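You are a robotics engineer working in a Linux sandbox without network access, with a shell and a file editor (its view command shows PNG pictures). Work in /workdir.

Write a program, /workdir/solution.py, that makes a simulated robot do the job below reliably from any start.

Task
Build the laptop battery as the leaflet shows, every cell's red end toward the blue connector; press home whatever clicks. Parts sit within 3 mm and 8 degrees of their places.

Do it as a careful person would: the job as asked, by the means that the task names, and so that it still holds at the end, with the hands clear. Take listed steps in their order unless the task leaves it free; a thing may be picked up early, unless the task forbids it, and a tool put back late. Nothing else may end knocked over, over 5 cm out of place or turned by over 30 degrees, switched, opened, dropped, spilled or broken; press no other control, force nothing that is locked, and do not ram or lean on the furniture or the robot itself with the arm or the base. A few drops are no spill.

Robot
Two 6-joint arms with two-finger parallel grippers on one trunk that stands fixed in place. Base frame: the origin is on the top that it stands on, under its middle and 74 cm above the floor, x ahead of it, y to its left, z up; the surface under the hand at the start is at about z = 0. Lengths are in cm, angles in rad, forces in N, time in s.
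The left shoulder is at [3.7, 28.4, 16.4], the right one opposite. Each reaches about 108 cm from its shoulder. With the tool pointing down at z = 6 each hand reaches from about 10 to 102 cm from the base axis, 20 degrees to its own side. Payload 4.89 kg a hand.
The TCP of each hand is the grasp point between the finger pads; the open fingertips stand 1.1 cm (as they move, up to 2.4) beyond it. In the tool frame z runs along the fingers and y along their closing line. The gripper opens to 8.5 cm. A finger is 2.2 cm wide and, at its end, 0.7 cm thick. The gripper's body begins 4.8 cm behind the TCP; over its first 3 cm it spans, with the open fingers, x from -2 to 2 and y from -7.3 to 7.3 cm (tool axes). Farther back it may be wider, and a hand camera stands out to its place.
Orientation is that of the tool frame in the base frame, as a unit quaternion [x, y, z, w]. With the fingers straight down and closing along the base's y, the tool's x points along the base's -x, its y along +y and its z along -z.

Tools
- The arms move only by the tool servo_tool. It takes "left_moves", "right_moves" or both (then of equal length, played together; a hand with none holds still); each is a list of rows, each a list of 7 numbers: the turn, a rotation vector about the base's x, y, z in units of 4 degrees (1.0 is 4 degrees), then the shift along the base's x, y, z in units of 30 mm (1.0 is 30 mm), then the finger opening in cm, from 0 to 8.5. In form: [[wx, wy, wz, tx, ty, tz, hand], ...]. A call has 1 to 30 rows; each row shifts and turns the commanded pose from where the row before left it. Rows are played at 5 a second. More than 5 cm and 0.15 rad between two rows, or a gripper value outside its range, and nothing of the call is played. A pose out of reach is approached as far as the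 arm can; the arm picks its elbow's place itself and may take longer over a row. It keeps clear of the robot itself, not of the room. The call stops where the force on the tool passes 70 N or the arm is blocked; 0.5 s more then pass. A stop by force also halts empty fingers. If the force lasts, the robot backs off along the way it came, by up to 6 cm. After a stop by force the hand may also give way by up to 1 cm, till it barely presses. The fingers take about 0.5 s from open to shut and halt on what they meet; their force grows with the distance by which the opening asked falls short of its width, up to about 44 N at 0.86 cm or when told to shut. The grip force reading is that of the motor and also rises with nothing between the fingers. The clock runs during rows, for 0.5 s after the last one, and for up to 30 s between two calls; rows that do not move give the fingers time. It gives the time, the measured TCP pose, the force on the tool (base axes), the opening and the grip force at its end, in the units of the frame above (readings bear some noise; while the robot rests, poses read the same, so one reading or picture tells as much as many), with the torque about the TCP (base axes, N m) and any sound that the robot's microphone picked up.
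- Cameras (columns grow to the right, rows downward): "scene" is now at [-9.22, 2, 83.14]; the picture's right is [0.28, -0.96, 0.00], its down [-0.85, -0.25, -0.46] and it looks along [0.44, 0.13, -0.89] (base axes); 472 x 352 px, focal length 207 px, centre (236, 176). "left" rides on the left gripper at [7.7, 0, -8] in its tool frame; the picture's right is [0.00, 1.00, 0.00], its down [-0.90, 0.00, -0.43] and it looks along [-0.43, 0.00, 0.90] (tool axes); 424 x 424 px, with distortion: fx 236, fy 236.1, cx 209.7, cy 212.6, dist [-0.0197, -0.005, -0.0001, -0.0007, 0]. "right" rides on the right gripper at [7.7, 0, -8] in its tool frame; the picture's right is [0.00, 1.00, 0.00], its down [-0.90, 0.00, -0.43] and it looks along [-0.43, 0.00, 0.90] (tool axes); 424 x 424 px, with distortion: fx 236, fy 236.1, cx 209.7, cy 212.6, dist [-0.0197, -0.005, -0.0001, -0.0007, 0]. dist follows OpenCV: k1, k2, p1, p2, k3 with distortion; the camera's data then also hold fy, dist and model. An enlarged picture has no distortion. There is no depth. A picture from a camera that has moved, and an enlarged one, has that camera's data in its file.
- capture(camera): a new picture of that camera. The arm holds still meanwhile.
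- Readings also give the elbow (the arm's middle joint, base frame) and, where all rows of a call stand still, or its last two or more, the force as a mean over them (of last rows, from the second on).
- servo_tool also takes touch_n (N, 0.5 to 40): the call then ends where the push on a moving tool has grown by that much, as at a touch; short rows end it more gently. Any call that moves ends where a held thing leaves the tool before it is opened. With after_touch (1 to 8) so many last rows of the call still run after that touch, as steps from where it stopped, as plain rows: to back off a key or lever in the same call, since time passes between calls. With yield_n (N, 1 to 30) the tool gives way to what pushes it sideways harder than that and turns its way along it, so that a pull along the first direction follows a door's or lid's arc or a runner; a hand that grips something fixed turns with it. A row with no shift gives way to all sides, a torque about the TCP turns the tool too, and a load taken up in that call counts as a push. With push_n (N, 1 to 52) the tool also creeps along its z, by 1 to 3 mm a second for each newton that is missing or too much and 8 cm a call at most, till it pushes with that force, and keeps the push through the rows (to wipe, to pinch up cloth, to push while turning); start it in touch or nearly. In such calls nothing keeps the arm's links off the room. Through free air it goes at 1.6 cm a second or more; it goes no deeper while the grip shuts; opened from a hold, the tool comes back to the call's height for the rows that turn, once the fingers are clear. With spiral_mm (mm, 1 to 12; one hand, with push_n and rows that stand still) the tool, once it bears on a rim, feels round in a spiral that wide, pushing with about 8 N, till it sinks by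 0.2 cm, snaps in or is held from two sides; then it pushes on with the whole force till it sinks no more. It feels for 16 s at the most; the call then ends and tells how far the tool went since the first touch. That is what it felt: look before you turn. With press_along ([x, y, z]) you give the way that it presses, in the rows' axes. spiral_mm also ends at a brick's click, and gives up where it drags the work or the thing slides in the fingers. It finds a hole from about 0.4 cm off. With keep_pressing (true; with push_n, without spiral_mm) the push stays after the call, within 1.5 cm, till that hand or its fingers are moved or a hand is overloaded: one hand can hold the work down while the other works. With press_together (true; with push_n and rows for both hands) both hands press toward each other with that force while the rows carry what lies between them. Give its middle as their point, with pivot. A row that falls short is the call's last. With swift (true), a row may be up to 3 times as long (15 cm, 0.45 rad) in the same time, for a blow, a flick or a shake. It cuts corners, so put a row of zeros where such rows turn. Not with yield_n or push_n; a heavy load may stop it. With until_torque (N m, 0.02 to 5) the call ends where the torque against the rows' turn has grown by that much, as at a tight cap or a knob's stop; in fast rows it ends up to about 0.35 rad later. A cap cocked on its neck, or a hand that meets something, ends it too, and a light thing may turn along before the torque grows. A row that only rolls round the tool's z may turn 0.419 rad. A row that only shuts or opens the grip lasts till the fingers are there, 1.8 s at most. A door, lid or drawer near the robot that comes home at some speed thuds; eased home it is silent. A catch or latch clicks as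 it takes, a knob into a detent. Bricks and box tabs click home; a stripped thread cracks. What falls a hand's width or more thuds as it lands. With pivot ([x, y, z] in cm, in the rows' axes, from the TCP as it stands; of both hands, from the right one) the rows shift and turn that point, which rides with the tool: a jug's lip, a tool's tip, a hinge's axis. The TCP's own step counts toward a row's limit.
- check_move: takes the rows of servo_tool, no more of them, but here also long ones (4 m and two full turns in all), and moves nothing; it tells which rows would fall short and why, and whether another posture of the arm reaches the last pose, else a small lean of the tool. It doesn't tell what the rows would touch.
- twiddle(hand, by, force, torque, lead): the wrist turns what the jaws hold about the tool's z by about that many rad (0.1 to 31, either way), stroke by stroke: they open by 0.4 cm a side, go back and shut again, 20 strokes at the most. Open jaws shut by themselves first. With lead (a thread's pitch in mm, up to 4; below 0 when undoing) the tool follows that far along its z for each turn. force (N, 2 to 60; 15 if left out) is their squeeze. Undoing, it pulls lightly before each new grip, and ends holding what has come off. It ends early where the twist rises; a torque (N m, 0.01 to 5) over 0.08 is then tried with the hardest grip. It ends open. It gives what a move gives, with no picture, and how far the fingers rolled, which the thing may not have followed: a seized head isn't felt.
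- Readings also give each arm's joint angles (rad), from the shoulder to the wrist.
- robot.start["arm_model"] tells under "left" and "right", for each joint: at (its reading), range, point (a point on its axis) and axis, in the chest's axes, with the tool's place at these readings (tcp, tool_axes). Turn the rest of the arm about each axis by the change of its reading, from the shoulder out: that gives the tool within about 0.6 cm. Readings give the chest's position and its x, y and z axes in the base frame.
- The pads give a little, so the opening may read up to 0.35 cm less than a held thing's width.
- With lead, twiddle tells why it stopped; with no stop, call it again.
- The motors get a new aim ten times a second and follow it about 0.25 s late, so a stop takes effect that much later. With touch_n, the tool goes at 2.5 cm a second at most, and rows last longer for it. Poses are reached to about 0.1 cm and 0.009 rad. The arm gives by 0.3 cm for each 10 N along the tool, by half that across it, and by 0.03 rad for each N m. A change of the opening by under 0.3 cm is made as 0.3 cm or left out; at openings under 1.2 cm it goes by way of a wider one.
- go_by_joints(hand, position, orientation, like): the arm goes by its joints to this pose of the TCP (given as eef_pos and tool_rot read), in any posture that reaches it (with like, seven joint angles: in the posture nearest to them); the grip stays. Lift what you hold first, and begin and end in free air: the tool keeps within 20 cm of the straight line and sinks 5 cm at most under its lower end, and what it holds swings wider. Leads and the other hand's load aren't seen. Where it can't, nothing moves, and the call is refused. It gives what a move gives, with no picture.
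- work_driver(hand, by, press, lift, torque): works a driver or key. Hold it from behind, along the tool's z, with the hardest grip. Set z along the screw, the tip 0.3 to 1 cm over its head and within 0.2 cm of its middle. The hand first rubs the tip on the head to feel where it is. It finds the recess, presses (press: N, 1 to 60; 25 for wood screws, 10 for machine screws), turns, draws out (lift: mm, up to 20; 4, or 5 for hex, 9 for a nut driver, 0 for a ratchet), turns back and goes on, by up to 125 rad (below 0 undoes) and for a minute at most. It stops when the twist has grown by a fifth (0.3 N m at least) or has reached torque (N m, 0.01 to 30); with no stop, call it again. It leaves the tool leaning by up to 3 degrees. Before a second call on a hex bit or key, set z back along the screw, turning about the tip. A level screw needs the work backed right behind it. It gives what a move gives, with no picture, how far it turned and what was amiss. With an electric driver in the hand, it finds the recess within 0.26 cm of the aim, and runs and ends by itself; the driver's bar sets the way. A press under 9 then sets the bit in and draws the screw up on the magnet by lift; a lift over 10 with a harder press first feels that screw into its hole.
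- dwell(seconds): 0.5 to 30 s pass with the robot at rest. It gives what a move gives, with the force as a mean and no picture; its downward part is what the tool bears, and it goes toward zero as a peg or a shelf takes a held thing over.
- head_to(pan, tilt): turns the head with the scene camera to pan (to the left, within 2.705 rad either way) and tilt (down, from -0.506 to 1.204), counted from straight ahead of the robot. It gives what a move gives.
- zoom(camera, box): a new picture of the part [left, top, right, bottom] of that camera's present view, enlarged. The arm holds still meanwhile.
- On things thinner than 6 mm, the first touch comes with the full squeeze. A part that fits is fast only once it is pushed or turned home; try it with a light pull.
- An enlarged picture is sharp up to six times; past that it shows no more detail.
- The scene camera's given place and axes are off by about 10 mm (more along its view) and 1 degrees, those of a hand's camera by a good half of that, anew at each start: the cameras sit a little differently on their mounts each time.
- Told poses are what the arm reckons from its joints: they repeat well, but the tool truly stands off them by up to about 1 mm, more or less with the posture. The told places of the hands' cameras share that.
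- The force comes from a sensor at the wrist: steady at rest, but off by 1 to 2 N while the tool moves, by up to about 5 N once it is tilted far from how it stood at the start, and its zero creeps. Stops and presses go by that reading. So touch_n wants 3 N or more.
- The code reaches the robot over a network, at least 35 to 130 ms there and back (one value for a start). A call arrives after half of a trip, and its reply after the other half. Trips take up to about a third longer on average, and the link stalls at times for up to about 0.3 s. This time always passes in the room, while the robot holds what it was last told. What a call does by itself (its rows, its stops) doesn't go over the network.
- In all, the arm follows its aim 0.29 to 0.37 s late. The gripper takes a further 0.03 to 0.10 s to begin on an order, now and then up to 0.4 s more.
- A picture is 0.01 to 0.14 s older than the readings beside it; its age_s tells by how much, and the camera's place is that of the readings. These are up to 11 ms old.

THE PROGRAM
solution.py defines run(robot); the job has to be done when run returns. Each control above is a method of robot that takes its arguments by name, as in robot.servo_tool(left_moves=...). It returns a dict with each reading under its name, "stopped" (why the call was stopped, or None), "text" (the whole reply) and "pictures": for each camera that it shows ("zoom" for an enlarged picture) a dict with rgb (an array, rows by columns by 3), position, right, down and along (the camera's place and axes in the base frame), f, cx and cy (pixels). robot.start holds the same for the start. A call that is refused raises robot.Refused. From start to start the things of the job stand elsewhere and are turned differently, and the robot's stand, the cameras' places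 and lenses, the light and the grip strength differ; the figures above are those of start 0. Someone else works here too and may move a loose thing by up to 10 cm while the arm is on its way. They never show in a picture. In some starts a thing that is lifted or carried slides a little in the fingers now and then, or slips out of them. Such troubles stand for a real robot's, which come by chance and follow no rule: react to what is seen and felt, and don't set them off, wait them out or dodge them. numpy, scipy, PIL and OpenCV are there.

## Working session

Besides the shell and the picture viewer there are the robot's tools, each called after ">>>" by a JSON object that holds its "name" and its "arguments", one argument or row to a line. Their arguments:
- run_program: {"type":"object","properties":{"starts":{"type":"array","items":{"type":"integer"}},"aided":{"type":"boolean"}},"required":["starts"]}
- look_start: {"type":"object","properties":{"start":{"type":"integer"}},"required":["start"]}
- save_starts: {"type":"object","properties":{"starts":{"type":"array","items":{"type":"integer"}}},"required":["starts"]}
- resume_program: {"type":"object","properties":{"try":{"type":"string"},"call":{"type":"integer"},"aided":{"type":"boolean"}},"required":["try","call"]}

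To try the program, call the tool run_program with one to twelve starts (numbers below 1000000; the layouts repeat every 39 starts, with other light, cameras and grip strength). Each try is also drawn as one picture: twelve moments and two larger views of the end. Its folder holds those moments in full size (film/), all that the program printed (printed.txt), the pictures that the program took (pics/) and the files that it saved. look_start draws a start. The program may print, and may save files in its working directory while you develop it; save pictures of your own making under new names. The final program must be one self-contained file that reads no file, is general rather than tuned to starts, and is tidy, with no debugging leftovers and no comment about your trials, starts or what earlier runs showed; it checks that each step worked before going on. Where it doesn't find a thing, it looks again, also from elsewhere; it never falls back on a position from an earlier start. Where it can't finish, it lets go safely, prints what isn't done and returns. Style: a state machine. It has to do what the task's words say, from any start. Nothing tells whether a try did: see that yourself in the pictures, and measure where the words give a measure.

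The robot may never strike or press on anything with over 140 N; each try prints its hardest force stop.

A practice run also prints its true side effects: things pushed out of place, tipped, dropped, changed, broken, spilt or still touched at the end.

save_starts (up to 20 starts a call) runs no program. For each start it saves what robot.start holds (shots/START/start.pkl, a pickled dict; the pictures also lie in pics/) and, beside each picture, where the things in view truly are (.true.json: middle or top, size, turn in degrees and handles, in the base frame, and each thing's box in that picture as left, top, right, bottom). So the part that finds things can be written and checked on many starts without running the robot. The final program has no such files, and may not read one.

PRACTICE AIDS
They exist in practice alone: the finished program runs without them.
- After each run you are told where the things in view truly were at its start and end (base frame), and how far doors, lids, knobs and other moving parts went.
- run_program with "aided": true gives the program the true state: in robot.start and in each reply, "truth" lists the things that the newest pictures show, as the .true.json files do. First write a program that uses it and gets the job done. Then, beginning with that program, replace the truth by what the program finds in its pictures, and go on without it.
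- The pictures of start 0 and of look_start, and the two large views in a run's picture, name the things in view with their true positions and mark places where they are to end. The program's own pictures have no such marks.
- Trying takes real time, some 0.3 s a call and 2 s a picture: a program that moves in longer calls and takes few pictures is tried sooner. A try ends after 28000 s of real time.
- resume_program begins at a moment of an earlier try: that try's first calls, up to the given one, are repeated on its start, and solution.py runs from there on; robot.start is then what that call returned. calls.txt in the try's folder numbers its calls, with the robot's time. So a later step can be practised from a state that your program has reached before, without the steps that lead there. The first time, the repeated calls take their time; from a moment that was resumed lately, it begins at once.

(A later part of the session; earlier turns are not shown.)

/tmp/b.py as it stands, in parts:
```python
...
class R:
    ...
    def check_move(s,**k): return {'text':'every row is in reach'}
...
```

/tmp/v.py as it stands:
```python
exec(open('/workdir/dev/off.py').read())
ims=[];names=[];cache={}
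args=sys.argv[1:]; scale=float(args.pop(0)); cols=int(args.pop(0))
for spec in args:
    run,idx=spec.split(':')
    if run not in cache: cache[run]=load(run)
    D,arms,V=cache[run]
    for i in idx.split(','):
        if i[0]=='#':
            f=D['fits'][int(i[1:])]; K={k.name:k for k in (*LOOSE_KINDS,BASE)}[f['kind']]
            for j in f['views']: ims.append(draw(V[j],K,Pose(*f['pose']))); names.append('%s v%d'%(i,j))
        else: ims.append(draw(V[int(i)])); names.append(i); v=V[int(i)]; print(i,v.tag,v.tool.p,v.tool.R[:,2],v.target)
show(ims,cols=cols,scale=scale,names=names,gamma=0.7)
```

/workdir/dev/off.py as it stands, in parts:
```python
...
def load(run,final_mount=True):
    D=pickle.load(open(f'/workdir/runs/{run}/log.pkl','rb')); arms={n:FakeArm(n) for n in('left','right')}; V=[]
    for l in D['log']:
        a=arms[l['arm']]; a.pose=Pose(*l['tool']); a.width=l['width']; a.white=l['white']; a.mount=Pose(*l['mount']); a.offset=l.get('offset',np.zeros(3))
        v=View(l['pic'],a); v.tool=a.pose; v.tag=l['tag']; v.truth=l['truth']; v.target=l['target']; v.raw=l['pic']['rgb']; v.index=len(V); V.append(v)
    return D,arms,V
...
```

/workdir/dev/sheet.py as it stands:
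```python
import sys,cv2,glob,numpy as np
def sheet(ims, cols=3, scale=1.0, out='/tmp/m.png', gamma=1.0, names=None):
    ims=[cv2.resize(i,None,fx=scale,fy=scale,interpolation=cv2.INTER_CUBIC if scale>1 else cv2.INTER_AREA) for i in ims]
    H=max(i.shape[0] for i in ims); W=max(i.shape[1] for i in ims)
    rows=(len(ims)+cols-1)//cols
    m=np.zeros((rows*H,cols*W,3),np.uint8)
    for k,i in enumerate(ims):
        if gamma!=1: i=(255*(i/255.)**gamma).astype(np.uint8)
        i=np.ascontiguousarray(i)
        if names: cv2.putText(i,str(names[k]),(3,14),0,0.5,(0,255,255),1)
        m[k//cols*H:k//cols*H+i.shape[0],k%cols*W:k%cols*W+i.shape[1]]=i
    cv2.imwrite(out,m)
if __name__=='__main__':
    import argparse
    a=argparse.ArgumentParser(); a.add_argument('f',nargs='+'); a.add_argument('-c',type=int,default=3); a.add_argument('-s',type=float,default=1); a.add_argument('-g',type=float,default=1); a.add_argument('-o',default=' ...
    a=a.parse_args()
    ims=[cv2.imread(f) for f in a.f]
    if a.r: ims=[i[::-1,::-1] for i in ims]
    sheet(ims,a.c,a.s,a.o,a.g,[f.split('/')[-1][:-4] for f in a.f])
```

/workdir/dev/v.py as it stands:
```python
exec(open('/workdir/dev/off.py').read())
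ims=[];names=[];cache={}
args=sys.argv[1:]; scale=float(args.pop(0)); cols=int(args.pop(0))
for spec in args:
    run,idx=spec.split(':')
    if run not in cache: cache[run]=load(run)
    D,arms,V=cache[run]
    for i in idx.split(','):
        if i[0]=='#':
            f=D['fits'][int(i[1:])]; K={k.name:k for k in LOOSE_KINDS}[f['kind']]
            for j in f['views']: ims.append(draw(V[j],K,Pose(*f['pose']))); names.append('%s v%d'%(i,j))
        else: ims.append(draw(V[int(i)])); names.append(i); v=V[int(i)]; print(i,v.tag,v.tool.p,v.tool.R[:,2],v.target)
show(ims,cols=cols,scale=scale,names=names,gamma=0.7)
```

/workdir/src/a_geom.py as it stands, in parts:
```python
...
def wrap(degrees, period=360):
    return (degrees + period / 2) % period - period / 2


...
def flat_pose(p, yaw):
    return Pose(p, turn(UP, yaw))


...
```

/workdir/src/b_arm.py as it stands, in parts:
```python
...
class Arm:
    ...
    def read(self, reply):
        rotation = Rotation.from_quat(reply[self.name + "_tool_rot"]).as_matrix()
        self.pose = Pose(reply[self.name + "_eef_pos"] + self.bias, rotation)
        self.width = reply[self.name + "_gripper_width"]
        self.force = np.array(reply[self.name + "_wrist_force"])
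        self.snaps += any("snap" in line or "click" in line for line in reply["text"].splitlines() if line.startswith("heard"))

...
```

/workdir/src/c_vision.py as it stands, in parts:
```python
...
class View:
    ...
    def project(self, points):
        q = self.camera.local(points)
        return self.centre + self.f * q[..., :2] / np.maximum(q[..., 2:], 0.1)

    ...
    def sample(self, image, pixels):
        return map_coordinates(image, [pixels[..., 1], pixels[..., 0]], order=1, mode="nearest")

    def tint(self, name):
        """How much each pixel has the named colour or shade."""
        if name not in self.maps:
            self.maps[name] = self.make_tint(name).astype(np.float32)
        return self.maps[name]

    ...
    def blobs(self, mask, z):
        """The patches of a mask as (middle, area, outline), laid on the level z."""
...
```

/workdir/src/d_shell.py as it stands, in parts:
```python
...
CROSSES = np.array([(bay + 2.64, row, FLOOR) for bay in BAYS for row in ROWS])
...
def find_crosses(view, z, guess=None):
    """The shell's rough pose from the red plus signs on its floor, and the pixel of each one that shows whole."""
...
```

```bash
cd /workdir && python3 dev/v.py 0.7 5 021_start3:10,11,12,13,14,15,16,17,18,19; sed -n 216,330p runs/021_start9/trace.txt | cut -c1-200
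```

```text
10 calibrate [34.62  5.49 15.48] [ 0.    0.31 -0.95] [34.61  9.77  1.24]
11 calibrate [34.67 16.97 10.01] [-0.   -0.34 -0.94] [34.61  9.77  1.24]
12 calibrate [39.59 17.75 14.12] [-0.13 -0.   -0.99] [34.61  9.77  1.24]
13 calibrate [39.7   9.65 23.94] [-0.17  0.   -0.99] [34.61  9.77  1.24]
14 calibrate [39.59  1.62 14.15] [-0.14  0.   -0.99] [34.61  9.77  1.24]
15 calibrate [34.52  2.56  9.83] [ 0.    0.33 -0.94] [34.61  9.77  1.24]
16 calibrate [34.68 14.05 15.32] [-0.01 -0.31 -0.95] [34.61  9.77  1.24]
17 calibrate [34.57  5.52 15.53] [-0.01  0.31 -0.95] [34.61  9.77  1.24]
18 calibrate [34.5  16.96  9.94] [-0.   -0.35 -0.94] [34.61  9.77  1.24]
19 calibrate [39.58 17.73 14.23] [-0.14  0.   -0.99] [34.61  9.77  1.24]
   recognise cell v[114, 115] #209 sup 0.83 [38.71 22.49  1.91] y-37.5 t0.0 R2[-0.  0.  1.] T[38.7, 22.5, 1.9] y-38 t23
   #210 per shell v[114, 115] sup 0.19 [39.72  9.34  2.02] y90.6 t3.1 d[0.18 0.01 0.07] w[-2.5  2.3  0.5] T[39.6, 5.5, 1.8] y-90 t0
   plan left None 2.9s
   recognise cell v[116, 117] #213 sup 0.84 [38.73 22.49  1.91] y-37.6 t0.0 R2[-0.  0.  1.] T[38.7, 22.5, 1.9] y-38 t23
   #214 per shell v[116, 117] sup 0.16 [39.77  9.35  2.08] y90.9 t3.7 d[0.24 0.01 0.13] w[-2.4  3.2  0.8] T[39.6, 5.5, 1.8] y-90 t0
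   plan right move cost 14.9 open 2.40 roll -109 z[ 0.53 -0.41 -0.74] 4.8s
[pick] t=814 call=654 
   #215 cell v[118] sup 0.73 [38.72 22.47  1.91] y-37.7 t0.1 d[-0.01 -0.03 -0.  ] w[ 0.   0.  -0.1] T[38.7, 22.5, 1.9] y-38 t23
   take w 1.80 (1.80) F [-2.5  1.4  0.8]
[set_aside] t=830 call=662 
   feel (4,) touch left [0.05 0.05 0.42] F [ 1.2 -0.8  0.3] w 1.8 
[examine] t=846 call=669 cell [ 5.97 -1.35]
   recognise cell v[119, 120] #218 sup 0.88 [ 40.47 -19.42   1.94] y89.3 t0.0 R2[0. 0. 1.] T[40.5, -19.4, 1.9] y89 t20
   plan right fit cost 0.4 open 2.90 roll -105 z[-0.  0. -1.] 0.7s
[pick] t=858 call=680 
   #219 cell v[121] sup 0.76 [ 40.47 -19.45   1.94] y89.4 t0.1 d[ 0.   -0.04 -0.  ] w[0.  0.  0.1] T[40.5, -19.4, 1.9] y89 t20
   take w 1.80 (1.80) F [ 0.   0.1 -0.5]
[insert] t=874 call=690 
   #220 cell v[122] sup 0.63 [28.49 -0.54  5.48] y-89.7 t0.6 d[ 0.05  0.   -0.  ] w[-0.   0.8 -0.1] T[28.5, -0.5, 5.5] y-90 t21
   #221 cell v[122] sup 0.64 [28.48 -0.53  5.44] y-89.7 t1.2 d[0.04 0.   0.04] w[-0.   1.4 -0.2] T[28.5, -0.5, 5.5] y-90 t21
   HOLD cell truth-expected (tool axes) [ 0.01 -0.02 -0.02] tilt 21; taken [-0.   -0.    0.01]
   feel (4,) free left [ 0.07 -0.01  0.01] F [-1.5 -0.2 -0.9] w 1.8  in shell [-0.    0.06  1.16]
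[press] t=895 call=702 
   feel (5,) touch left [-0.    0.01  0.67] F [-0.2  0.   0.8] w 0.0 
   heights [-0.03] snapped False
[check] t=902 call=706 
[inspect] t=902 call=706 
   shell v123 [29.86  5.54  1.03] y-90.07 d[-0.    0.01] [29.9, 5.5, 2.2]
   standing act plate v[125] #231 sup 0.84 [29.62 -3.93  2.15] y-90.0 t0.4 R2[ 0.01 -0.    1.  ] T[29.7, -3.9, 2.1] y-90 t0
[examine] t=914 call=718 thermal fuse [10.88 -1.59]
   recognise rmal fuse v[126, 127, 128] #242 sup 0.85 [ 51.23 -22.46   0.39] y-150.2 t90.0 R2[ 0. -1.  0.] T[51.2, -22.5, 0.4] y-150 t90
   plan right roll cost 3.0 open 2.10 roll -46 z[-0.28  0.5  -0.82] 2.0s
[pick] t=925 call=728 
   #243 rmal fuse v[129] sup 0.99 [ 51.23 -22.49   0.39] y-150.0 t90.0 d[ 0.   -0.03 -0.  ] w[-0.   0.   0.2] T[51.2, -22.5, 0.4] y-150 t90
   take w 1.20 (1.20) F [ 1.  -0.7  0.1]
[set_aside] t=941 call=735 
   feel (4,) touch left [-0.06  0.07  0.48] F [-0.8  1.8 -0.2] w 1.2 
[examine] t=955 call=742 thermal fuse [10.88 -1.59]
   recognise rmal fuse v[130, 131, 132] #256 sup 0.93 [ 40.13 -19.41   1.74] y90.2 t180.0 R2[-0.  0. -1.] T[40.1, -19.4, 1.7] y-89 t180
   plan right roll cost 3.0 open 2.10 roll -19 z[ 0.57  0.   -0.82] 1.2s
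[pick] t=963 call=752 
   #257 rmal fuse v[133] sup 0.98 [ 40.07 -19.4    1.74] y88.2 t180.0 d[-0.06  0.   -0.  ] w[-0.  -0.  -1.9] T[40.1, -19.4, 1.7] y-89 t180
   take w 1.20 (1.20) F [-1.1  1.2 -1.1]
[set_aside] t=976 call=759 
   feel (4,) touch left [ 0.02 -0.    0.44] F [-1.5  1.4  1.1] w 1.2 
[examine] t=990 call=766 thermal fuse [10.88 -1.59]
   recognise rmal fuse v[134, 135, 136] #266 sup 0.90 [ 37.9  -19.39   1.4 ] y179.8 t90.0 R2[-0. -1.  0.] T[37.9, -19.4, 1.4] y0 t90
   plan right roll cost 3.0 open 2.10 roll -76 z[ 0.    0.57 -0.82] 1.0s
[pick] t=1000 call=776 
   #267 rmal fuse v[137] sup 1.00 [ 37.87 -19.42   1.4 ] y179.8 t90.0 d[-0.03 -0.03 -0.  ] w[0.  0.  0.1] T[37.9, -19.4, 1.4] y0 t90
   take w 1.20 (1.20) F [ 0.9 -0.2 -0.3]
[set_aside] t=1017 call=785 
set_aside: the right arm fell short
[recover] t=1021 call=787 
   feel (20,) free left [ 0.45  1.   -2.25] F [-0.8  0.7 -1.3] w 1.2 
[set_aside] t=1024 call=790 
set_aside: the right arm fell short
[recover] t=1025 call=792 
   feel (20,) free left [ 0.46  1.   -2.25] F [-0.9  0.8 -1.4] w 1.2 
[set_aside] t=1029 call=795 
set_aside: the right arm fell short
[recover] t=1030 call=797 
   feel (20,) free left [ 0.46  1.   -2.25] F [-0.9  0.7 -1.1] w 1.2 
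[set_aside] t=1033 call=800 
set_aside: the right arm fell short
[recover] t=1034 call=802 
   feel (20,) free left [ 0.46  1.   -2.25] F [-0.8  0.9 -1.1] w 1.2 
[set_aside] t=1038 call=805 
set_aside: the right arm fell short
[recover] t=1039 call=807 
   feel (20,) free left [ 0.46  1.   -2.25] F [-0.8  0.7 -1. ] w 1.2 
[set_aside] t=1042 call=810 
set_aside: the right arm fell short
[recover] t=1043 call=812 
   feel (20,) free left [ 0.46  1.   -2.25] F [-0.5  0.6 -1.3] w 1.2 
[set_aside] t=1046 call=815 
set_aside: the right arm fell short
[recover] t=1048 call=817 
   feel (20,) free left [ 0.46  1.   -2.25] F [-0.5  0.6 -1.3] w 1.2 
[set_aside] t=1051 call=820 
set_aside: the right arm fell short
[recover] t=1052 call=822 
   feel (20,) free left [ 0.46  1.   -2.25] F [-0.7  1.1 -1. ] w 1.2 
[set_aside] t=1055 call=825 
set_aside: the right arm fell short
[recover] t=1057 call=827 
   feel (20,) free left [ 0.46  1.   -2.25] F [-0.7  0.9 -1.2] w 1.2 
[set_aside] t=1060 call=830 
set_aside: the right arm fell short
[recover] t=1062 call=832 
   feel (20,) free left [ 0.46  1.   -2.25] F [-0.7  0.7 -1.1] w 1.2 
[set_aside] t=1065 call=835 
set_aside: the right arm fell short
[recover] t=1066 call=837 
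   feel (20,) free left [ 0.46  1.   -2.25] F [-0.9  0.7 -1.2] w 1.2 
[set_aside] t=1069 call=840 
set_aside: the right arm fell short
[recover] t=1070 call=842 
   feel (20,) free left [ 0.46  1.   -2.25] F [-0.8  0.6 -1.3] w 1.2 
[set_aside] t=1074 call=845 
set_aside: the right arm fell short
[recover] t=1075 call=847 
   feel (20,) free left [ 0.46  1.   -2.25] F [-0.9  0.8 -1.2] w 1.2 
[set_aside] t=1078 call=850 
set_aside: the right arm fell short
[recover] t=1079 call=852 
   feel (20,) free left [ 0.46  1.   -2.25] F [-0.6  0.5 -1.3] w 1.2 
[set_aside] t=1082 call=855 
set_aside: the right arm fell short
[recover] t=1084 call=857 
   feel (20,) free left [ 0.46  1.   -2.25] F [-0.9  0.6 -1.1] w 1.2 
[set_aside] t=1087 call=860 
set_aside: the right arm fell short
[recover] t=1088 call=862 
   feel (20,) free left [ 0.46  1.   -2.25] F [-0.9  0.8 -1. ] w 1.2 
```

View /tmp/m.png

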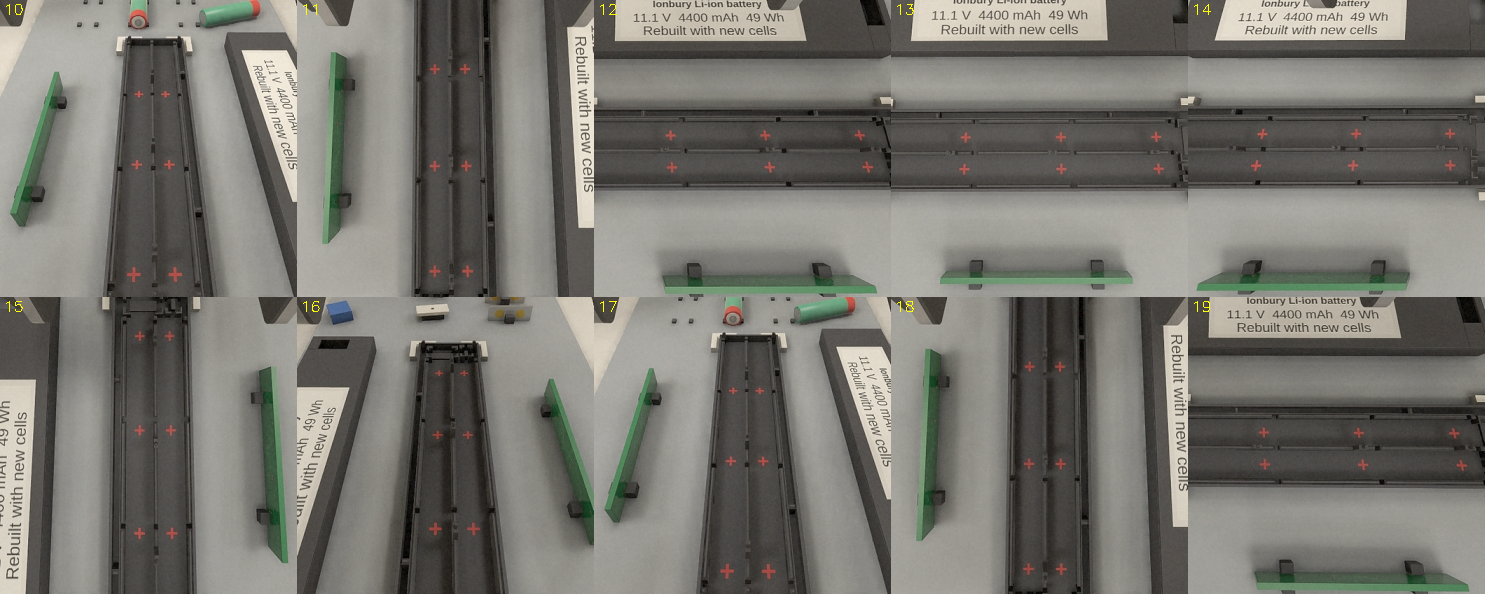

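```bash
cd /workdir && cat > /tmp/t.py <<'E'
exec(open('/workdir/dev/off.py').read())
D,arms,V=load('021_start3')
shell=flat_pose((34.86,10.53,1.04),-89.95)
for i in range(3,18):
    v=V[i]
    b=v.blobs(v.tint("red") > 0.3, 1.24)
    best,f=find_crosses(v,1.24,shell)
    px=v.project(shell(CROSSES))
    print(i,v.arm.name,v.arm.white,[round(a,2) for _,a,_ in b],best is not None,len(f))
    if b:
        m=v.tint('red')>0.3
        print('    hue',np.percentile(wrap(v.hue[m]),[10,50,90]),'sat',np.percentile(v.saturation[m],[10,50,90]),np.median(v.rgb[m],axis=0), np.median(v.sample(v.rgb[...,0]-v.rgb[...,1],px+15)))
E
python3 /tmp/t.py; sed -n 783,792p runs/021_start9/calls.txt | cut -c1-1500; ls runs/021_start9
```

```text
3 left [1.07 1.01 0.92] [np.float64(0.3), np.float64(0.3), np.float64(0.35), np.float64(0.34), np.float64(0.39), np.float64(0.39), np.float64(3.49), np.float64(2.94)] True 6
    hue [-2.49  0.91  3.92] sat [0.41 0.59 0.69] [0.4  0.16 0.16] 0.0019598068
4 left [1.07 1.01 0.92] [np.float64(0.29), np.float64(0.29), np.float64(0.29), np.float64(0.27), np.float64(0.3), np.float64(0.29)] True 6
    hue [-4.35 -1.6   0.09] sat [0.4  0.52 0.6 ] [0.41 0.19 0.2 ] 0.0010063814
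5 left [1.07 1.01 0.92] [np.float64(0.31), np.float64(0.27), np.float64(0.26), np.float64(0.31), np.float64(0.3), np.float64(0.27)] True 6
    hue [-4.15 -1.5   0.29] sat [0.4  0.52 0.6 ] [0.4  0.19 0.2 ] -0.0032881356
6 left [1.07 1.01 0.92] [np.float64(0.27), np.float64(0.26), np.float64(0.31), np.float64(0.32), np.float64(0.29), np.float64(0.28)] True 6
    hue [-3.93 -1.14  0.49] sat [0.4  0.52 0.61] [0.39 0.18 0.19] -0.0016152097
7 left [1.07 1.01 0.92] [np.float64(0.27), np.float64(0.31), np.float64(0.32), np.float64(0.33), np.float64(0.35), np.float64(0.29)] True 6
    hue [-4.08 -0.97  0.9 ] sat [0.4  0.53 0.63] [0.37 0.17 0.17] -0.00017683882
8 left [1.07 1.01 0.92] [np.float64(0.3), np.float64(0.31), np.float64(0.28), np.float64(0.29), np.float64(0.31), np.float64(0.34)] True 6
    hue [-3.48 -0.83  0.71] sat [0.4  0.53 0.61] [0.37 0.18 0.18] -0.001857829
9 left [1.07 1.01 0.92] [np.float64(0.3), np.float64(0.28), np.float64(0.31), np.float64(0.34), np.float64(0.38), np.float64(0.39)] True 6
    hue [-3.58 -1.25  0.68] sat [0.4  0.52 0.61] [0.35 0.16 0.16] -1.1683791e-05
10 right [1.08 1.01 0.91] [np.float64(0.31), np.float64(0.3), np.float64(0.34), np.float64(0.33), np.float64(0.39), np.float64(0.4), np.float64(3.81), np.float64(3.28)] True 6
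    hue [-2.74  0.33  4.05] sat [0.41 0.57 0.68] [0.48 0.2  0.2 ] 0.0030729729
11 right [1.08 1.01 0.91] [np.float64(0.36), np.float64(0.34), np.float64(0.38), np.float64(0.34), np.float64(0.38), np.float64(0.38)] False 0
    hue [-2.76 -0.04  1.81] sat [0.41 0.54 0.63] [0.4  0.18 0.18] -0.0002552984
12 right [1.08 1.01 0.91] [np.float64(0.37), np.float64(0.33), np.float64(0.32), np.float64(0.38), np.float64(0.35), np.float64(0.33)] False 0
    hue [-3.34 -0.56  1.34] sat [0.4  0.53 0.63] [0.42 0.19 0.19] -0.0011546605
13 right [1.08 1.01 0.91] [np.float64(0.31), np.float64(0.3), np.float64(0.3), np.float64(0.31), np.float64(0.29), np.float64(0.29)] True 6
    hue [-4.05 -1.13  0.57] sat [0.4  0.51 0.6 ] [0.46 0.22 0.22] -0.0006724042
14 right [1.08 1.01 0.91] [np.float64(0.36), np.float64(0.31), np.float64(0.31), np.float64(0.31), np.float64(0.33), np.float64(0.35)] False 0
    hue [-4.17 -1.12  0.89] sat [0.4  0.52 0.61] [0.45 0.21 0.21] 0.00033772213
15 right [1.08 1.01 0.91] [np.float64(0.34), np.float64(0.35), np.float64(0.31), np.float64(0.33), np.float64(0.34), np.float64(0.39)] False 0
    hue [-3.89 -0.71  1.1 ] sat [0.4  0.52 0.61] [0.41 0.19 0.19] -9.565905e-06
16 right [1.08 1.01 0.91] [np.float64(0.32), np.float64(0.35), np.float64(0.36), np.float64(0.41), np.float64(0.46), np.float64(0.45)] True 6
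    hue [-2.54  0.71  2.95] sat [0.41 0.54 0.65] [0.33 0.15 0.15] 0.00044312346
17 right [1.08 1.01 0.91] [np.float64(0.31), np.float64(0.32), np.float64(0.36), np.float64(0.36), np.float64(0.4), np.float64(0.39), np.float64(3.9), np.float64(2.62)] True 6
    hue [-2.97  0.51  4.16] sat [0.41 0.58 0.69] [0.44 0.18 0.18] 0.00022711857
783 1013.8 s servo_tool
784 1015.8 s servo_tool
785 1017.1 s servo_tool
786 1017.5 s check_move
787 1020.9 s servo_tool
788 1021.9 s servo_tool
789 1023.0 s servo_tool
790 1024.0 s servo_tool
791 1024.4 s check_move
792 1025.4 s servo_tool
calls.txt
film
film.png
log.pkl
pics
printed.txt
solution.py
trace.txt
```

```bash
cd /workdir && cat > dev/x_diag.py <<'E'
def run(robot):
    np.set_printoptions(precision=2, suppress=True, linewidth=220)
    s=robot.start
    print(s['text'][:1500])
    R=Rotation.from_quat(s['right_tool_rot']).as_matrix(); print(R)
    for d in ([0,0,0,0,0,1],[0,0,0,0,0,-0.3],[0,0,0,1,0,0],[0,0,0,-1,0,0],[0,0,0,0,1,0],[0,0,0,0,-1,0],[1,0,0,0,0,0],[-1,0,0,0,0,0],[0,1,0,0,0,0],[0,-1,0,0,0,0],[0,0,1,0,0,0],[0,0,-1,0,0,0]):
        r=robot.check_move(right_moves=[d+[0]]); print(d,r['text'][:400])
    for d in ([0,0,0,0,0,0.5],[0,0,0,0.5,0,0],[0,0,0,0,0.5,0]):
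        r=robot.servo_tool(right_moves=[d+[0]]*2); print(d,r['stopped'],r['right_eef_pos'],r['right_joint angles']); print([l for l in r['text'].split('\n') if not l.startswith(('left','right'))])
E
cp solution.py /tmp/sol_keep.py; cat src/*.py dev/x_diag.py > solution.py
```

```text
(no output)
```

>>> {"name": "resume_program", "arguments": {
  "try": "021_start9",
  "call": 787
}}

```text
start 9: the program ran to its end; ended at 1026 s after 15 calls; force stops 0; side effects: pack fuse is still touched; picture: runs/022_start9/film.png
truly, at the start (base frame, cm): green battery cell middle [38.5, 22.2, 1.9], turned -38.0 degrees; connector block middle [42.3, -11.4, 1.6], turned 82.0 degrees; thermal fuse middle [51.2, -22.5, 0.4], turned -150.0 degrees; upper battery shell middle [39.5, 5.5, 1.8], turned -90.0 degrees; battery leaflet middle [57.4, 2.9, 13.3], turned -93.0 degrees
truly, at the end (base frame, cm): green battery cell middle [28.4, -0.6, 2.1], turned -90.0 degrees; cell clamp middle [31.5, -12.5, 2.0], turned -82.0 degrees; cell clamp middle [31.5, -17.7, 2.0], turned -100.0 degrees; connector block middle [42.3, -11.4, 1.6], turned -19.0 degrees; thermal fuse middle [42.7, -16.5, 7.9], turned 65.0 degrees; upper battery shell middle [39.6, 5.5, 1.8], turned -90.0 degrees; battery leaflet middle [57.4, 2.9, 13.3], turned -93.0 degrees; lower battery shell middle [29.9, 5.5, 2.2], turned -90.0 degrees; grey job board middle [30.3, 5.5, 1.0], turned -90.0 degrees; orange cloth middle [28.8, -53.1, 1.7], its own corners [[26.4, -49.2, 0.1], [21.1, -56.9, 0.3], [31.8, -61.6, 0.1], [39.6, -44.0, 0.1]], 29% lying open
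]
 [ 0.53  0.82  0.23]
 [-0.31  0.44 -0.84]]
[0, 0, 0, 0, 0, 1] every row is in reach
[0, 0, 0, 0, 0, -0.3] right hand would fall short: row 1 (row 1: the arm would meet the robot's body; short by 0.9 cm and 0.0 rad; no clear posture reaches the last pose from here; it does with the tool turned by [-0.209, 0.14, -0.087] rad about the base axes)
[0, 0, 0, 1, 0, 0] every row is in reach
[0, 0, 0, -1, 0, 0] right hand would fall short: row 1 (row 1: the arm would meet the robot's body; short by 3.0 cm and 0.0 rad; no clear posture reaches the last pose from here; it does with the tool turned by [-0.209, 0.14, -0.087] rad about the base axes)
[0, 0, 0, 0, 1, 0] every row is in reach
[0, 0, 0, 0, -1, 0] right hand would fall short: row 1 (row 1: the arm would meet the robot's body; short by 3.0 cm and 0.0 rad; no clear posture reaches the last pose from here; it does with the tool turned by [-0.209, 0.14, -0.087] rad about the base axes)
[1, 0, 0, 0, 0, 0] right hand would fall short: row 1 (row 1: the arm would meet the robot's body; short by 0.0 cm and 0.07 rad; no clear posture reaches the last pose from here; it does with the tool turned by [-0.209, 0.14, -0.07] rad about the base axes)
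[-1, 0, 0, 0, 0, 0] every row is in reach
[0, 1, 0, 0, 0, 0] every row is in reach
[0, -1, 0, 0, 0, 0] right hand would fall short: row 1 (row 1: the arm would meet the robot's body; short by 0.0 cm and 0.07 rad; no clear posture reaches the last pose from here; it does with the tool turned by [-0.209, 0.14, -0.087] rad about the base axes)
[0, 0, 1, 0, 0, 0] right hand would fall short: row 1 (row 1: the arm would meet the robot's body; short by 0.0 cm and 0.07 rad; no clear posture reaches the last pose from here; it does with the tool turned by [-0.209, 0.122, -0.087] rad about the base axes)
[0, 0, -1, 0, 0, 0] every row is in reach
[0, 0, 0, 0, 0, 0.5] None [38.11, -19.99, 10.11] [0.143, -0.173, 0.0, 2.74, 3.112, 1.412, 0.702]
['t: 1023.3', 'chest position: [0.0, 0.02, 16.41]', 'chest axes: [[1.0, 0.0, 0.0], [0.0, 1.0, 0.0], [0.0, 0.0, 1.0]]']
[0, 0, 0, 0.5, 0, 0] None [41.09, -19.93, 10.07] [0.127, -0.089, 0.0, 2.679, 3.133, 1.403, 0.689]
['t: 1024.5', 'chest position: [0.0, 0.02, 16.41]', 'chest axes: [[1.0, 0.0, 0.0], [0.0, 1.0, 0.0], [0.0, 0.0, 1.0]]']
[0, 0, 0, 0, 0.5, 0] None [41.09, -16.93, 10.02] [0.241, -0.028, 0.0, 2.632, 3.161, 1.464, 0.787]
['t: 1025.7', 'chest position: [0.0, 0.02, 16.41]', 'chest axes: [[1.0, 0.0, 0.0], [0.0, 1.0, 0.0], [0.0, 0.0, 1.0]]']
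```

>>> {"name": "resume_program", "arguments": {
  "try": "021_start12",
  "call": 619
}}

```text
start 12: the program ran to its end; ended at 783 s after 15 calls; force stops 0; side effects: pack plug is still touched; picture: runs/023_start12/film.png
truly, at the start (base frame, cm): green battery cell middle [38.5, 31.5, 2.0], turned 109.0 degrees; green battery cell middle [47.4, 42.3, 1.9], turned -33.0 degrees; green battery cell middle [44.2, 28.5, 1.9], turned 96.0 degrees; connector block middle [48.2, -7.0, 1.6], turned -33.0 degrees; thermal fuse middle [41.6, -26.7, 0.4], turned -171.0 degrees; upper battery shell middle [46.0, 10.7, 1.8], turned 93.0 degrees; battery leaflet middle [62.0, 12.4, 13.3], turned -87.0 degrees; lower battery shell middle [34.8, 10.5, 2.2], turned -90.0 degrees; grey job board middle [35.3, 10.5, 1.0], turned -90.0 degrees
truly, at the end (base frame, cm): green battery cell middle [35.6, 4.4, 2.1], turned -90.0 degrees; green battery cell middle [33.4, 11.3, 2.1], turned -90.0 degrees; green battery cell middle [35.7, 18.2, 2.1], turned -90.0 degrees; cell clamp middle [36.5, -17.9, 2.0], turned -86.0 degrees; connector block middle [48.3, -15.3, 5.3], turned -135.0 degrees; upper battery shell middle [46.0, 10.7, 1.8], turned 93.0 degrees; grey job board middle [35.3, 10.5, 1.0], turned -90.0 degrees; lower battery shell middle [34.8, 10.4, 2.2], turned -90.0 degrees; battery leaflet middle [62.0, 12.4, 13.3], turned -87.0 degrees; orange cloth middle [33.8, -48.1, 1.7], its own corners [[31.4, -44.2, 0.1], [26.1, -51.9, 0.3], [36.8, -56.6, 0.1], [44.6, -39.0, 0.1]], 29% lying open
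ght_torque: [-0.09, 0.23, 0.14]
right_gripper_width: 2.4
right_grip_force: 48.3
right_joint angles: [-0.162, 0.374, 0.0, 2.78, 3.735, 0.913, -0.721]
right_elbow: [21.4, -43.8, 55.99]
right joints allow a turn about the tool's z of: [3.665, -2.269]
chest position: [0.01, -0.01, 16.39]
chest axes: [[1.0, 0.0, 0.0], [0.0, 1.0, 0.0], [0.0, 0.0, 1.0]]
[[-0.48 -0.7   0.53]
 [-0.45  0.72  0.53]
 [-0.75  0.02 -0.66]]
[0, 0, 0, 0, 0, 1] right hand would fall short: row 1 (row 1: the arm would meet the robot's body; short by 2.9 cm and 0.0 rad; another posture of the arm reaches the last pose)
[0, 0, 0, 0, 0, -0.3] every row is in reach
[0, 0, 0, 1, 0, 0] every row is in reach
[0, 0, 0, -1, 0, 0] right hand would fall short: row 1 (row 1: the arm would meet the robot's body; short by 3.0 cm and 0.0 rad; another posture of the arm reaches the last pose)
[0, 0, 0, 0, 1, 0] every row is in reach
[0, 0, 0, 0, -1, 0] right hand would fall short: row 1 (row 1: the arm would meet the robot's body; short by 3.0 cm and 0.0 rad; no clear posture reaches the last pose from here; it does with the tool turned by [-0.122, -0.122, -0.192] rad about the base axes)
[1, 0, 0, 0, 0, 0] right hand would fall short: row 1 (row 1: the arm would meet the robot's body; short by 0.0 cm and 0.07 rad; no clear posture reaches the last pose from here; it does with the tool turned by [-0.122, -0.105, -0.209] rad about the base axes)
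[-1, 0, 0, 0, 0, 0] every row is in reach
[0, 1, 0, 0, 0, 0] every row is in reach
[0, -1, 0, 0, 0, 0] right hand would fall short: row 1 (row 1: the arm would meet the robot's body; short by 0.0 cm and 0.07 rad; no clear posture reaches the last pose from here; it does with the tool turned by [-0.105, -0.122, -0.209] rad about the base axes)
[0, 0, 1, 0, 0, 0] every row is in reach
[0, 0, -1, 0, 0, 0] every row is in reach
[0, 0, 0, 0, 0, 0.5] None [44.05, -19.66, 6.45] [-0.166, 0.356, 0.0, 2.779, 3.711, 0.906, -0.735]
['t: 780.9', 'chest position: [0.01, -0.01, 16.39]', 'chest axes: [[1.0, 0.0, 0.0], [0.0, 1.0, 0.0], [0.0, 0.0, 1.0]]']
[0, 0, 0, 0.5, 0, 0] None [47.02, -19.64, 6.47] [-0.148, 0.372, 0.0, 2.697, 3.655, 0.916, -0.716]
['t: 782.0', 'chest position: [0.01, -0.01, 16.39]', 'chest axes: [[1.0, 0.0, 0.0], [0.0, 1.0, 0.0], [0.0, 0.0, 1.0]]']
[0, 0, 0, 0, 0.5, 0] None [47.04, -16.68, 6.46] [-0.038, 0.405, 0.0, 2.656, 3.712, 0.979, -0.606]
['t: 783.1', 'chest position: [0.01, -0.01, 16.39]', 'chest axes: [[1.0, 0.0, 0.0], [0.0, 1.0, 0.0], [0.0, 0.0, 1.0]]']
```

```bash
cd /workdir && sed -n 600,635p runs/021_start12/calls.txt | tr '\n' ';'; head -30 runs/023_start12/printed.txt | cut -c1-300; grep -n "cannot take" -B16 -A3 runs/021_start17/trace.txt | cut -c1-200 | head -120
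```

```text
600 760.8 s servo_tool;601 760.8 s zoom;602 762.1 s servo_tool;603 764.6 s servo_tool;604 766.0 s servo_tool;605 767.9 s servo_tool;606 769.2 s servo_tool;607 769.4 s check_move;608 769.5 s check_move;609 769.7 s check_move;610 769.9 s check_move;611 770.0 s check_move;612 770.1 s check_move;613 770.2 s check_move;614 773.9 s servo_tool;615 775.0 s servo_tool;616 776.1 s servo_tool;617 777.2 s servo_tool;618 778.3 s servo_tool;619 779.5 s servo_tool;620 780.4 s servo_tool;621 781.5 s servo_tool;622 783.8 s servo_tool;623 784.1 s check_move;624 784.2 s check_move;625 784.3 s check_move;626 784.5 s check_move;627 784.6 s check_move;628 785.9 s servo_tool;629 787.0 s servo_tool;630 788.1 s servo_tool;631 789.2 s servo_tool;632 790.4 s servo_tool;633 791.5 s servo_tool;634 792.4 s servo_tool;635 793.5 s servo_tool;t: 779.5
left_eef_pos: [35.96, 37.52, 41.95]
left_tool_rot: [0.002, 0.998, 0.001, -0.071]
left_wrist_force: [-0.1, 0.3, 0.2]
left_mean force: [-0.02, -0.08, 0.19]
left_torque: [-0.06, -0.04, 0.0]
left_gripper_width: 8.51
left_grip_force: 0.1
left_joint angles: [-0.274, -0.398, 0.0, 1.667, 1.133, 1.611, -0.276]
left_elbow: [-9.61, 36.91, 55.6]
right_eef_pos: [44.04, -19.65, 6.3]
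right_tool_rot: [-0.339, 0.846, 0.164, 0.378]
right_wrist_force: [1.5, 0.0, 0.9]
right_mean force: [1.51, 0.09, 0.91]
right_torque: [-0.09, 0.23, 0.14]
right_gripper_width: 2.4
right_grip_force: 48.3
right_joint angles: [-0.162, 0.374, 0.0, 2.78, 3.735, 0.913, -0.721]
right_elbow: [21.4, -43.8, 55.99]
right joints allow a turn about the tool's z of: [3.665, -2.269]
chest position: [0.01, -0.01, 16.39]
chest axes: [[1.0, 0.0, 0.0], [0.0, 1.0, 0.0], [0.0, 0.0, 1.0]]
[[-0.48 -0.7   0.53]
 [-0.45  0.72  0.53]
 [-0.75  0.02 -0.66]]
[0, 0, 0, 0, 0, 1] right hand would fall short: row 1 (row 1: the arm would meet the robot's body; short by 2.9 cm and 0.0 rad; another posture of the arm reaches the last pose)
[0, 0, 0, 0, 0, -0.3] every row is in reach
[0, 0, 0, 1, 0, 0] every row is in reach
[0, 0, 0, -1, 0, 0] right hand would fall short: row 1 (row 1: the arm would meet the robot's body; short by 3.0 cm and 0.0 rad; another posture of the arm reaches the last pose)
[0, 0, 0, 0, 1, 0] every row is in reach
335-   recognise ion board v[167, 168] #355 sup 0.00 [32.34  6.33  1.83] y89.2 t1.8 R2[ 0.03 -0.    1.  ] T[27.9, 6.0, 3.2] y-90 t91
336-The protection board is not where it was expected.
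337-[search] t=1117 call=883 protection board [-0.89  2.31]
338-   take_in v169 {'clamp': -1}
339-[examine] t=1119 call=886 protection board [-0.89  2.31]
340-   recognise ion board v[170, 171] #363 sup 0.53 [28.7   5.71  2.09] y88.8 t35.7 R2[-0.04  0.58  0.81] T[27.9, 6.0, 3.2] y-90 t91
341-   plan right None 0.8s
342-   recognise ion board v[172, 173] #370 sup 0.59 [27.91  6.05  3.21] y90.1 t83.7 R2[-0.01  0.99  0.11] T[27.9, 6.0, 3.2] y-90 t91
343-   plan left pass cost 6.2 open 2.93 roll -53 z[ 0. -0. -1.] grounded 1.2s
344-[pick] t=1132 call=901 
345-   #371 ion board v[174] sup 0.56 [27.91  5.97  3.21] y90.3 t83.7 d[-0.   -0.09 -0.  ] w[-0.   0.   0.2] T[27.9, 6.0, 3.2] y-90 t91
346-   feel (4,) touch left [-0.09  0.    0.29] F [-0.4  1.   0.8] w 2.94 
347-   take w 1.92 (1.93) F [0.9 1.  4.4]
348-[hand_over] t=1147 call=909 
349-   #372 ion board v[175, 176] sup 0.65 [ 37.64 -11.78   5.78] y179.4 t54.9 d[ 0.06  0.01 -0.27] w[-10.5   0.6   0.4] T[37.7, -12.1, 5.6] y0 t39
350-   plan right None 0.0s
351:hand_over: the other hand cannot take the protection board
352-[recover] t=1160 call=919 
353-   feel (20,) free left [ 0.07  0.04 -0.  ] F [-0.3  0.1 -0.8] w 8.51 
354-   feel (20,) free left [-0.08 -0.04 -0.02] F [-0.4  0.1 -1.5] w 1.89 
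355-[set_aside] t=1172 call=925 
356-   feel (4,) touch left [-0.03  0.    0.29] F [-0.7  0.7  0.3] w 1.89 
357-[examine] t=1187 call=932 protection board [-0.89  2.31]
358-   shell v177 [29.87  5.5   1.05] y-89.95 d[-0.01  0.  ] [29.9, 5.5, 2.2]
359-   recognise ion board v[179, 180] #386 sup 0.88 [38.82 29.45  1.19] y90.2 t90.0 R2[ 0. -1.  0.] T[38.8, 29.4, 1.2] y90 t90
360-   plan left pass cost 6.2 open 2.90 roll -85 z[ 0.  0. -1.] grounded 0.8s
361-[pick] t=1197 call=945 
362-   #387 ion board v[181] sup 0.93 [38.8  29.41  1.19] y90.2 t90.0 d[-0.02 -0.04 -0.  ] w[ 0. -0. -0.] T[38.8, 29.4, 1.2] y90 t90
363-   feel (4,) touch left [ 0.12 -0.02  0.27] F [-0.4  0.4  0.4] w 2.91 
364-   take w 1.89 (1.90) F [0.  0.8 4.1]
365-[hand_over] t=1212 call=953 
366-   #388 ion board v[182, 183] sup 0.66 [39.32 12.75  5.78] y-179.8 t57.9 d[ 0.07  0.12 -0.35] w[-19.7  -0.1  -0.1] T[39.4, 12.4, 5.7] y180 t142
367-   plan right None 0.0s
368:hand_over: the other hand cannot take the protection board
369-[recover] t=1223 call=961 
370-   feel (20,) free left [0.06 0.02 0.11] F [-0.5 -0.5 -0.7] w 8.51 
371-   feel (20,) free left [ 0.02 -0.02 -0.01] F [-0.1 -0.1 -1.9] w 1.89 
372-[set_aside] t=1235 call=967 
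373-   feel (4,) touch left [ 0.09 -0.07  0.39] F [-0.9  0.8  0.2] w 1.89 
374-[examine] t=1248 call=974 protection board [-0.89  2.31]
375-   recognise ion board v[184, 185] #401 sup 0.83 [40.92 29.36  1.2 ] y90.1 t90.0 R2[-0. -1.  0.] T[40.9, 29.3, 1.2] y-90 t90
376-   plan left pass cost 6.2 open 2.90 roll 94 z[ 0. -0. -1.] grounded 0.8s
377-[pick] t=1254 call=981 
378-   #402 ion board v[186] sup 0.93 [40.9  29.42  1.2 ] y89.9 t90.0 d[-0.01  0.06 -0.  ] w[-0.  -0.  -0.2] T[40.9, 29.3, 1.2] y-90 t90
379-   feel (4,) touch left [-0.03  0.01  0.28] F [-0.4  1.   0.4] w 2.88 
380-   take w 1.89 (1.90) F [-1.   0.8  3.6]
381-[hand_over] t=1271 call=991 
382-   #403 ion board v[187, 188] sup 0.64 [ 37.73 -11.62   5.74] y0.0 t56.7 d[-0.04  0.12 -0.36] w[-18.6  -0.1   0.1] T[37.8, -12.0, 5.6] y-180 t142
383-   plan right None 0.0s
384:hand_over: the other hand cannot take the protection board
385-[recover] t=1282 call=999 
386-   feel (20,) free left [0.07 0.06 0.06] F [-0.2 -0.8 -1.1] w 8.51 
387-   feel (20,) free left [-0.07  0.02 -0.05] F [ 0.3 -0.4 -2.4] w 1.89 
```

```bash
cd /workdir && sed -n 388,450p runs/021_start17/trace.txt | cut -c1-200; python3 dev/v.py 0.8 4 021_start17:#372,#388,#363,#370
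```

```text
[set_aside] t=1296 call=1007 
   feel (4,) touch left [0.04 0.04 0.51] F [0.3 0.5 0.5] w 1.82 
[examine] t=1311 call=1014 protection board [-0.89  2.31]
   recognise ion board v[189, 190] #416 sup 0.80 [38.86 29.52  1.19] y90.0 t90.0 R2[ 0. -1.  0.] T[38.9, 29.5, 1.2] y-90 t90
   plan left pass cost 6.2 open 2.90 roll -97 z[-0. -0. -1.] grounded 0.7s
[pick] t=1318 call=1023 
   #417 ion board v[191] sup 0.85 [38.83 29.46  1.19] y90.0 t90.0 d[-0.02 -0.06 -0.  ] w[0. 0. 0.] T[38.9, 29.5, 1.2] y-90 t90
   feel (4,) touch left [-0.02  0.04  0.29] F [-0.1  0.9  0.4] w 2.91 
   take w 1.92 (1.90) F [-0.3  1.5  3.6]
[hand_over] t=1333 call=1031 
   #418 ion board v[192, 193] sup 0.50 [38.87 24.56  5.65] y-178.9 t40.0 d[-0.1   0.05  0.  ] w[-2.4 -0.7 -1.2] T[38.8, 24.5, 5.7] y0 t38
   plan right fit cost 0.0 open 1.30 roll -49 z[-0.01  0.64 -0.77] 0.4s
[pick] t=1344 call=1040 
   #419 ion board v[194] sup 0.76 [38.76 24.51  5.65] y-179.4 t40.0 d[-0.11 -0.04  0.  ] w[ 0.  -0.  -0.6] T[38.8, 24.5, 5.7] y0 t38
   take w 0.35 (0.30) F [-0.9  2.5  1.1]
[insert] t=1361 call=1050 
   #420 ion board v[195] sup 0.64 [32.16  6.54  5.03] y-90.1 t0.2 d[-0.    0.01 -0.  ] w[ 0.  0. -0.] T[32.2, 6.4, 5.0] y90 t2
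   #421 ion board v[195] sup 0.65 [32.16  6.54  5.2 ] y-90.0 t1.9 d[ 0.    0.01 -0.17] w[ 0.   1.7 -0.1] T[32.2, 6.4, 5.0] y90 t2
   HOLD ion board truth-expected (tool axes) [ 0.08 -0.05  0.  ] tilt 2; taken [-0.06 -0.03 -0.03]
   feel (4,) free left [0.03 0.07 0.04] F [-0.6 -0.6  0.3] w 0.32  in shell [-0.06  0.02  0.29]
[press] t=1377 call=1060 
   feel (5,) touch left [0.03 0.07 0.66] F [-0.2 -0.3  0.6] w 0.0 
   feel (5,) touch left [-0.03 -0.01  0.66] F [-0.5 -0.8  1.2] w 0.0 
   heights [-0.04 -0.04] snapped False
[check] t=1391 call=1068 
   shell v196 [29.84  5.46  1.05] y-89.95 d[ 0.04 -0.03] [29.9, 5.5, 2.2]
   #423 ion board v[198] sup 0.78 [32.22  6.33  2.2 ] y-89.8 t0.6 d[0.01 0.08 0.  ] w[-0.6 -0.   0.2] T[32.2, 6.4, 2.2] y90 t0
[examine] t=1398 call=1077 cell clamp [-5.78 -0.25]
   recognise ell clamp v[199, 200] #424 sup 0.52 [28.09  1.28  2.81] y0.1 t17.6 R2[ 0.3  -0.    0.95] 
   plan right fit cost 0.0 open 2.70 roll 36 z[ 0.3  -0.   -0.95] 1.3s
[pick] t=1402 call=1084 
   #425 ell clamp v[201] sup 0.34 [28.15  1.28  2.81] y-0.6 t17.6 d[0.06 0.   0.  ] w[ 0.   0.  -0.7] 
   take w 0.00 (1.60) F [-2.  -1.2  9.8]
pick: the fingers missed the cell clamp
[recover] t=1413 call=1090 
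   feel (20,) free left [ 0.   -0.05 -0.1 ] F [-0.2  0.  -1.4] w 0.61 
[examine] t=1417 call=1093 cell clamp [-5.78 -0.25]
   recognise ell clamp v[202, 203] #437 sup 0.92 [ 31.5  -12.49   2.03] y98.2 t0.0 R2[-0.  0.  1.] T[31.5, -12.5, 2.0] y-82 t0
   plan right fit cost 0.0 open 2.70 roll -20 z[-0. -0. -1.] 0.9s
[pick] t=1425 call=1102 
   #438 ell clamp v[204] sup 0.94 [ 31.49 -12.48   2.03] y98.1 t0.0 d[-0.01  0.01 -0.  ] w[-0.   0.  -0.1] T[31.5, -12.5, 2.0] y-82 t0
   take w 1.60 (1.60) F [-0.6 -0.9  0.3]
[insert] t=1436 call=1109 
   #439 ell clamp v[205] sup 0.66 [29.61 11.17  5.23] y89.6 t0.7 d[ 0. -0.  0.] w[ 0.   0.4 -0.1] T[29.6, 11.1, 5.2] y-90 t2
   #440 ell clamp v[205] sup 0.45 [29.58 11.17  5.78] y89.6 t10.0 d[ 0.02 -0.   -0.56] w[  0.  -10.2  -0. ] T[29.6, 11.1, 5.2] y-90 t2
   HOLD ell clamp truth-expected (tool axes) [-0.   -0.1  -0.02] tilt 2; taken [-0.01 -0.03 -0.05]
   feel (8,) touch left [0.05 0.05 0.57] F [-0.2 -0.9  1.3] w 1.6  in shell [-0.05  0.04  0.15]
[press] t=1451 call=1119 
   feel (5,) touch left [-0.01 -0.01  0.79] F [-0.2 -1.3  0.8] w 0.0 
   !! heard: snap t=1460.2 [29.62 11.26  5.77]
   push snaps 1 F [-5.2 -7.7 26.7] dz -0.17
   feel (5,) touch left [0.03 0.03 0.69] F [-0.8 -0.4  0.8] w 0.0 
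   heights [-0.01] snapped True
[check] t=1466 call=1130 
[examine] t=1466 call=1130 cell clamp [ 1.08 -0.25]
   shell v206 [29.89  5.57  1.05] y-89.99 d[-0.11  0.06] [29.9, 5.6, 2.2]
   recognise ell clamp v[208, 209] #453 sup 0.86 [ 31.49 -17.68   2.05] y-99.7 t0.0 R2[-0. -0.  1.] T[31.5, -17.7, 2.0] y-100 t0
   plan right fit cost 0.0 open 2.70 roll -31 z[-0.  0. -1.] 0.8s
[pick] t=1476 call=1145 
   #454 ell clamp v[210] sup 0.91 [ 31.51 -17.69   2.04] y-99.9 t0.0 d[ 0.02 -0.01 -0.  ] w[ 0.   0.  -0.2] T[31.5, -17.7, 2.0] y-100 t0
   take w 1.60 (1.60) F [-0.7 -0.7  0.1]
[insert] t=1490 call=1154 
   #455 ell clamp v[211] sup 0.66 [29.69  4.46  5.17] y-90.2 t0.5 d[-0. -0.  0.] w[ 0.   0.5 -0. ] T[29.7, 4.4, 5.2] y-90 t2
```

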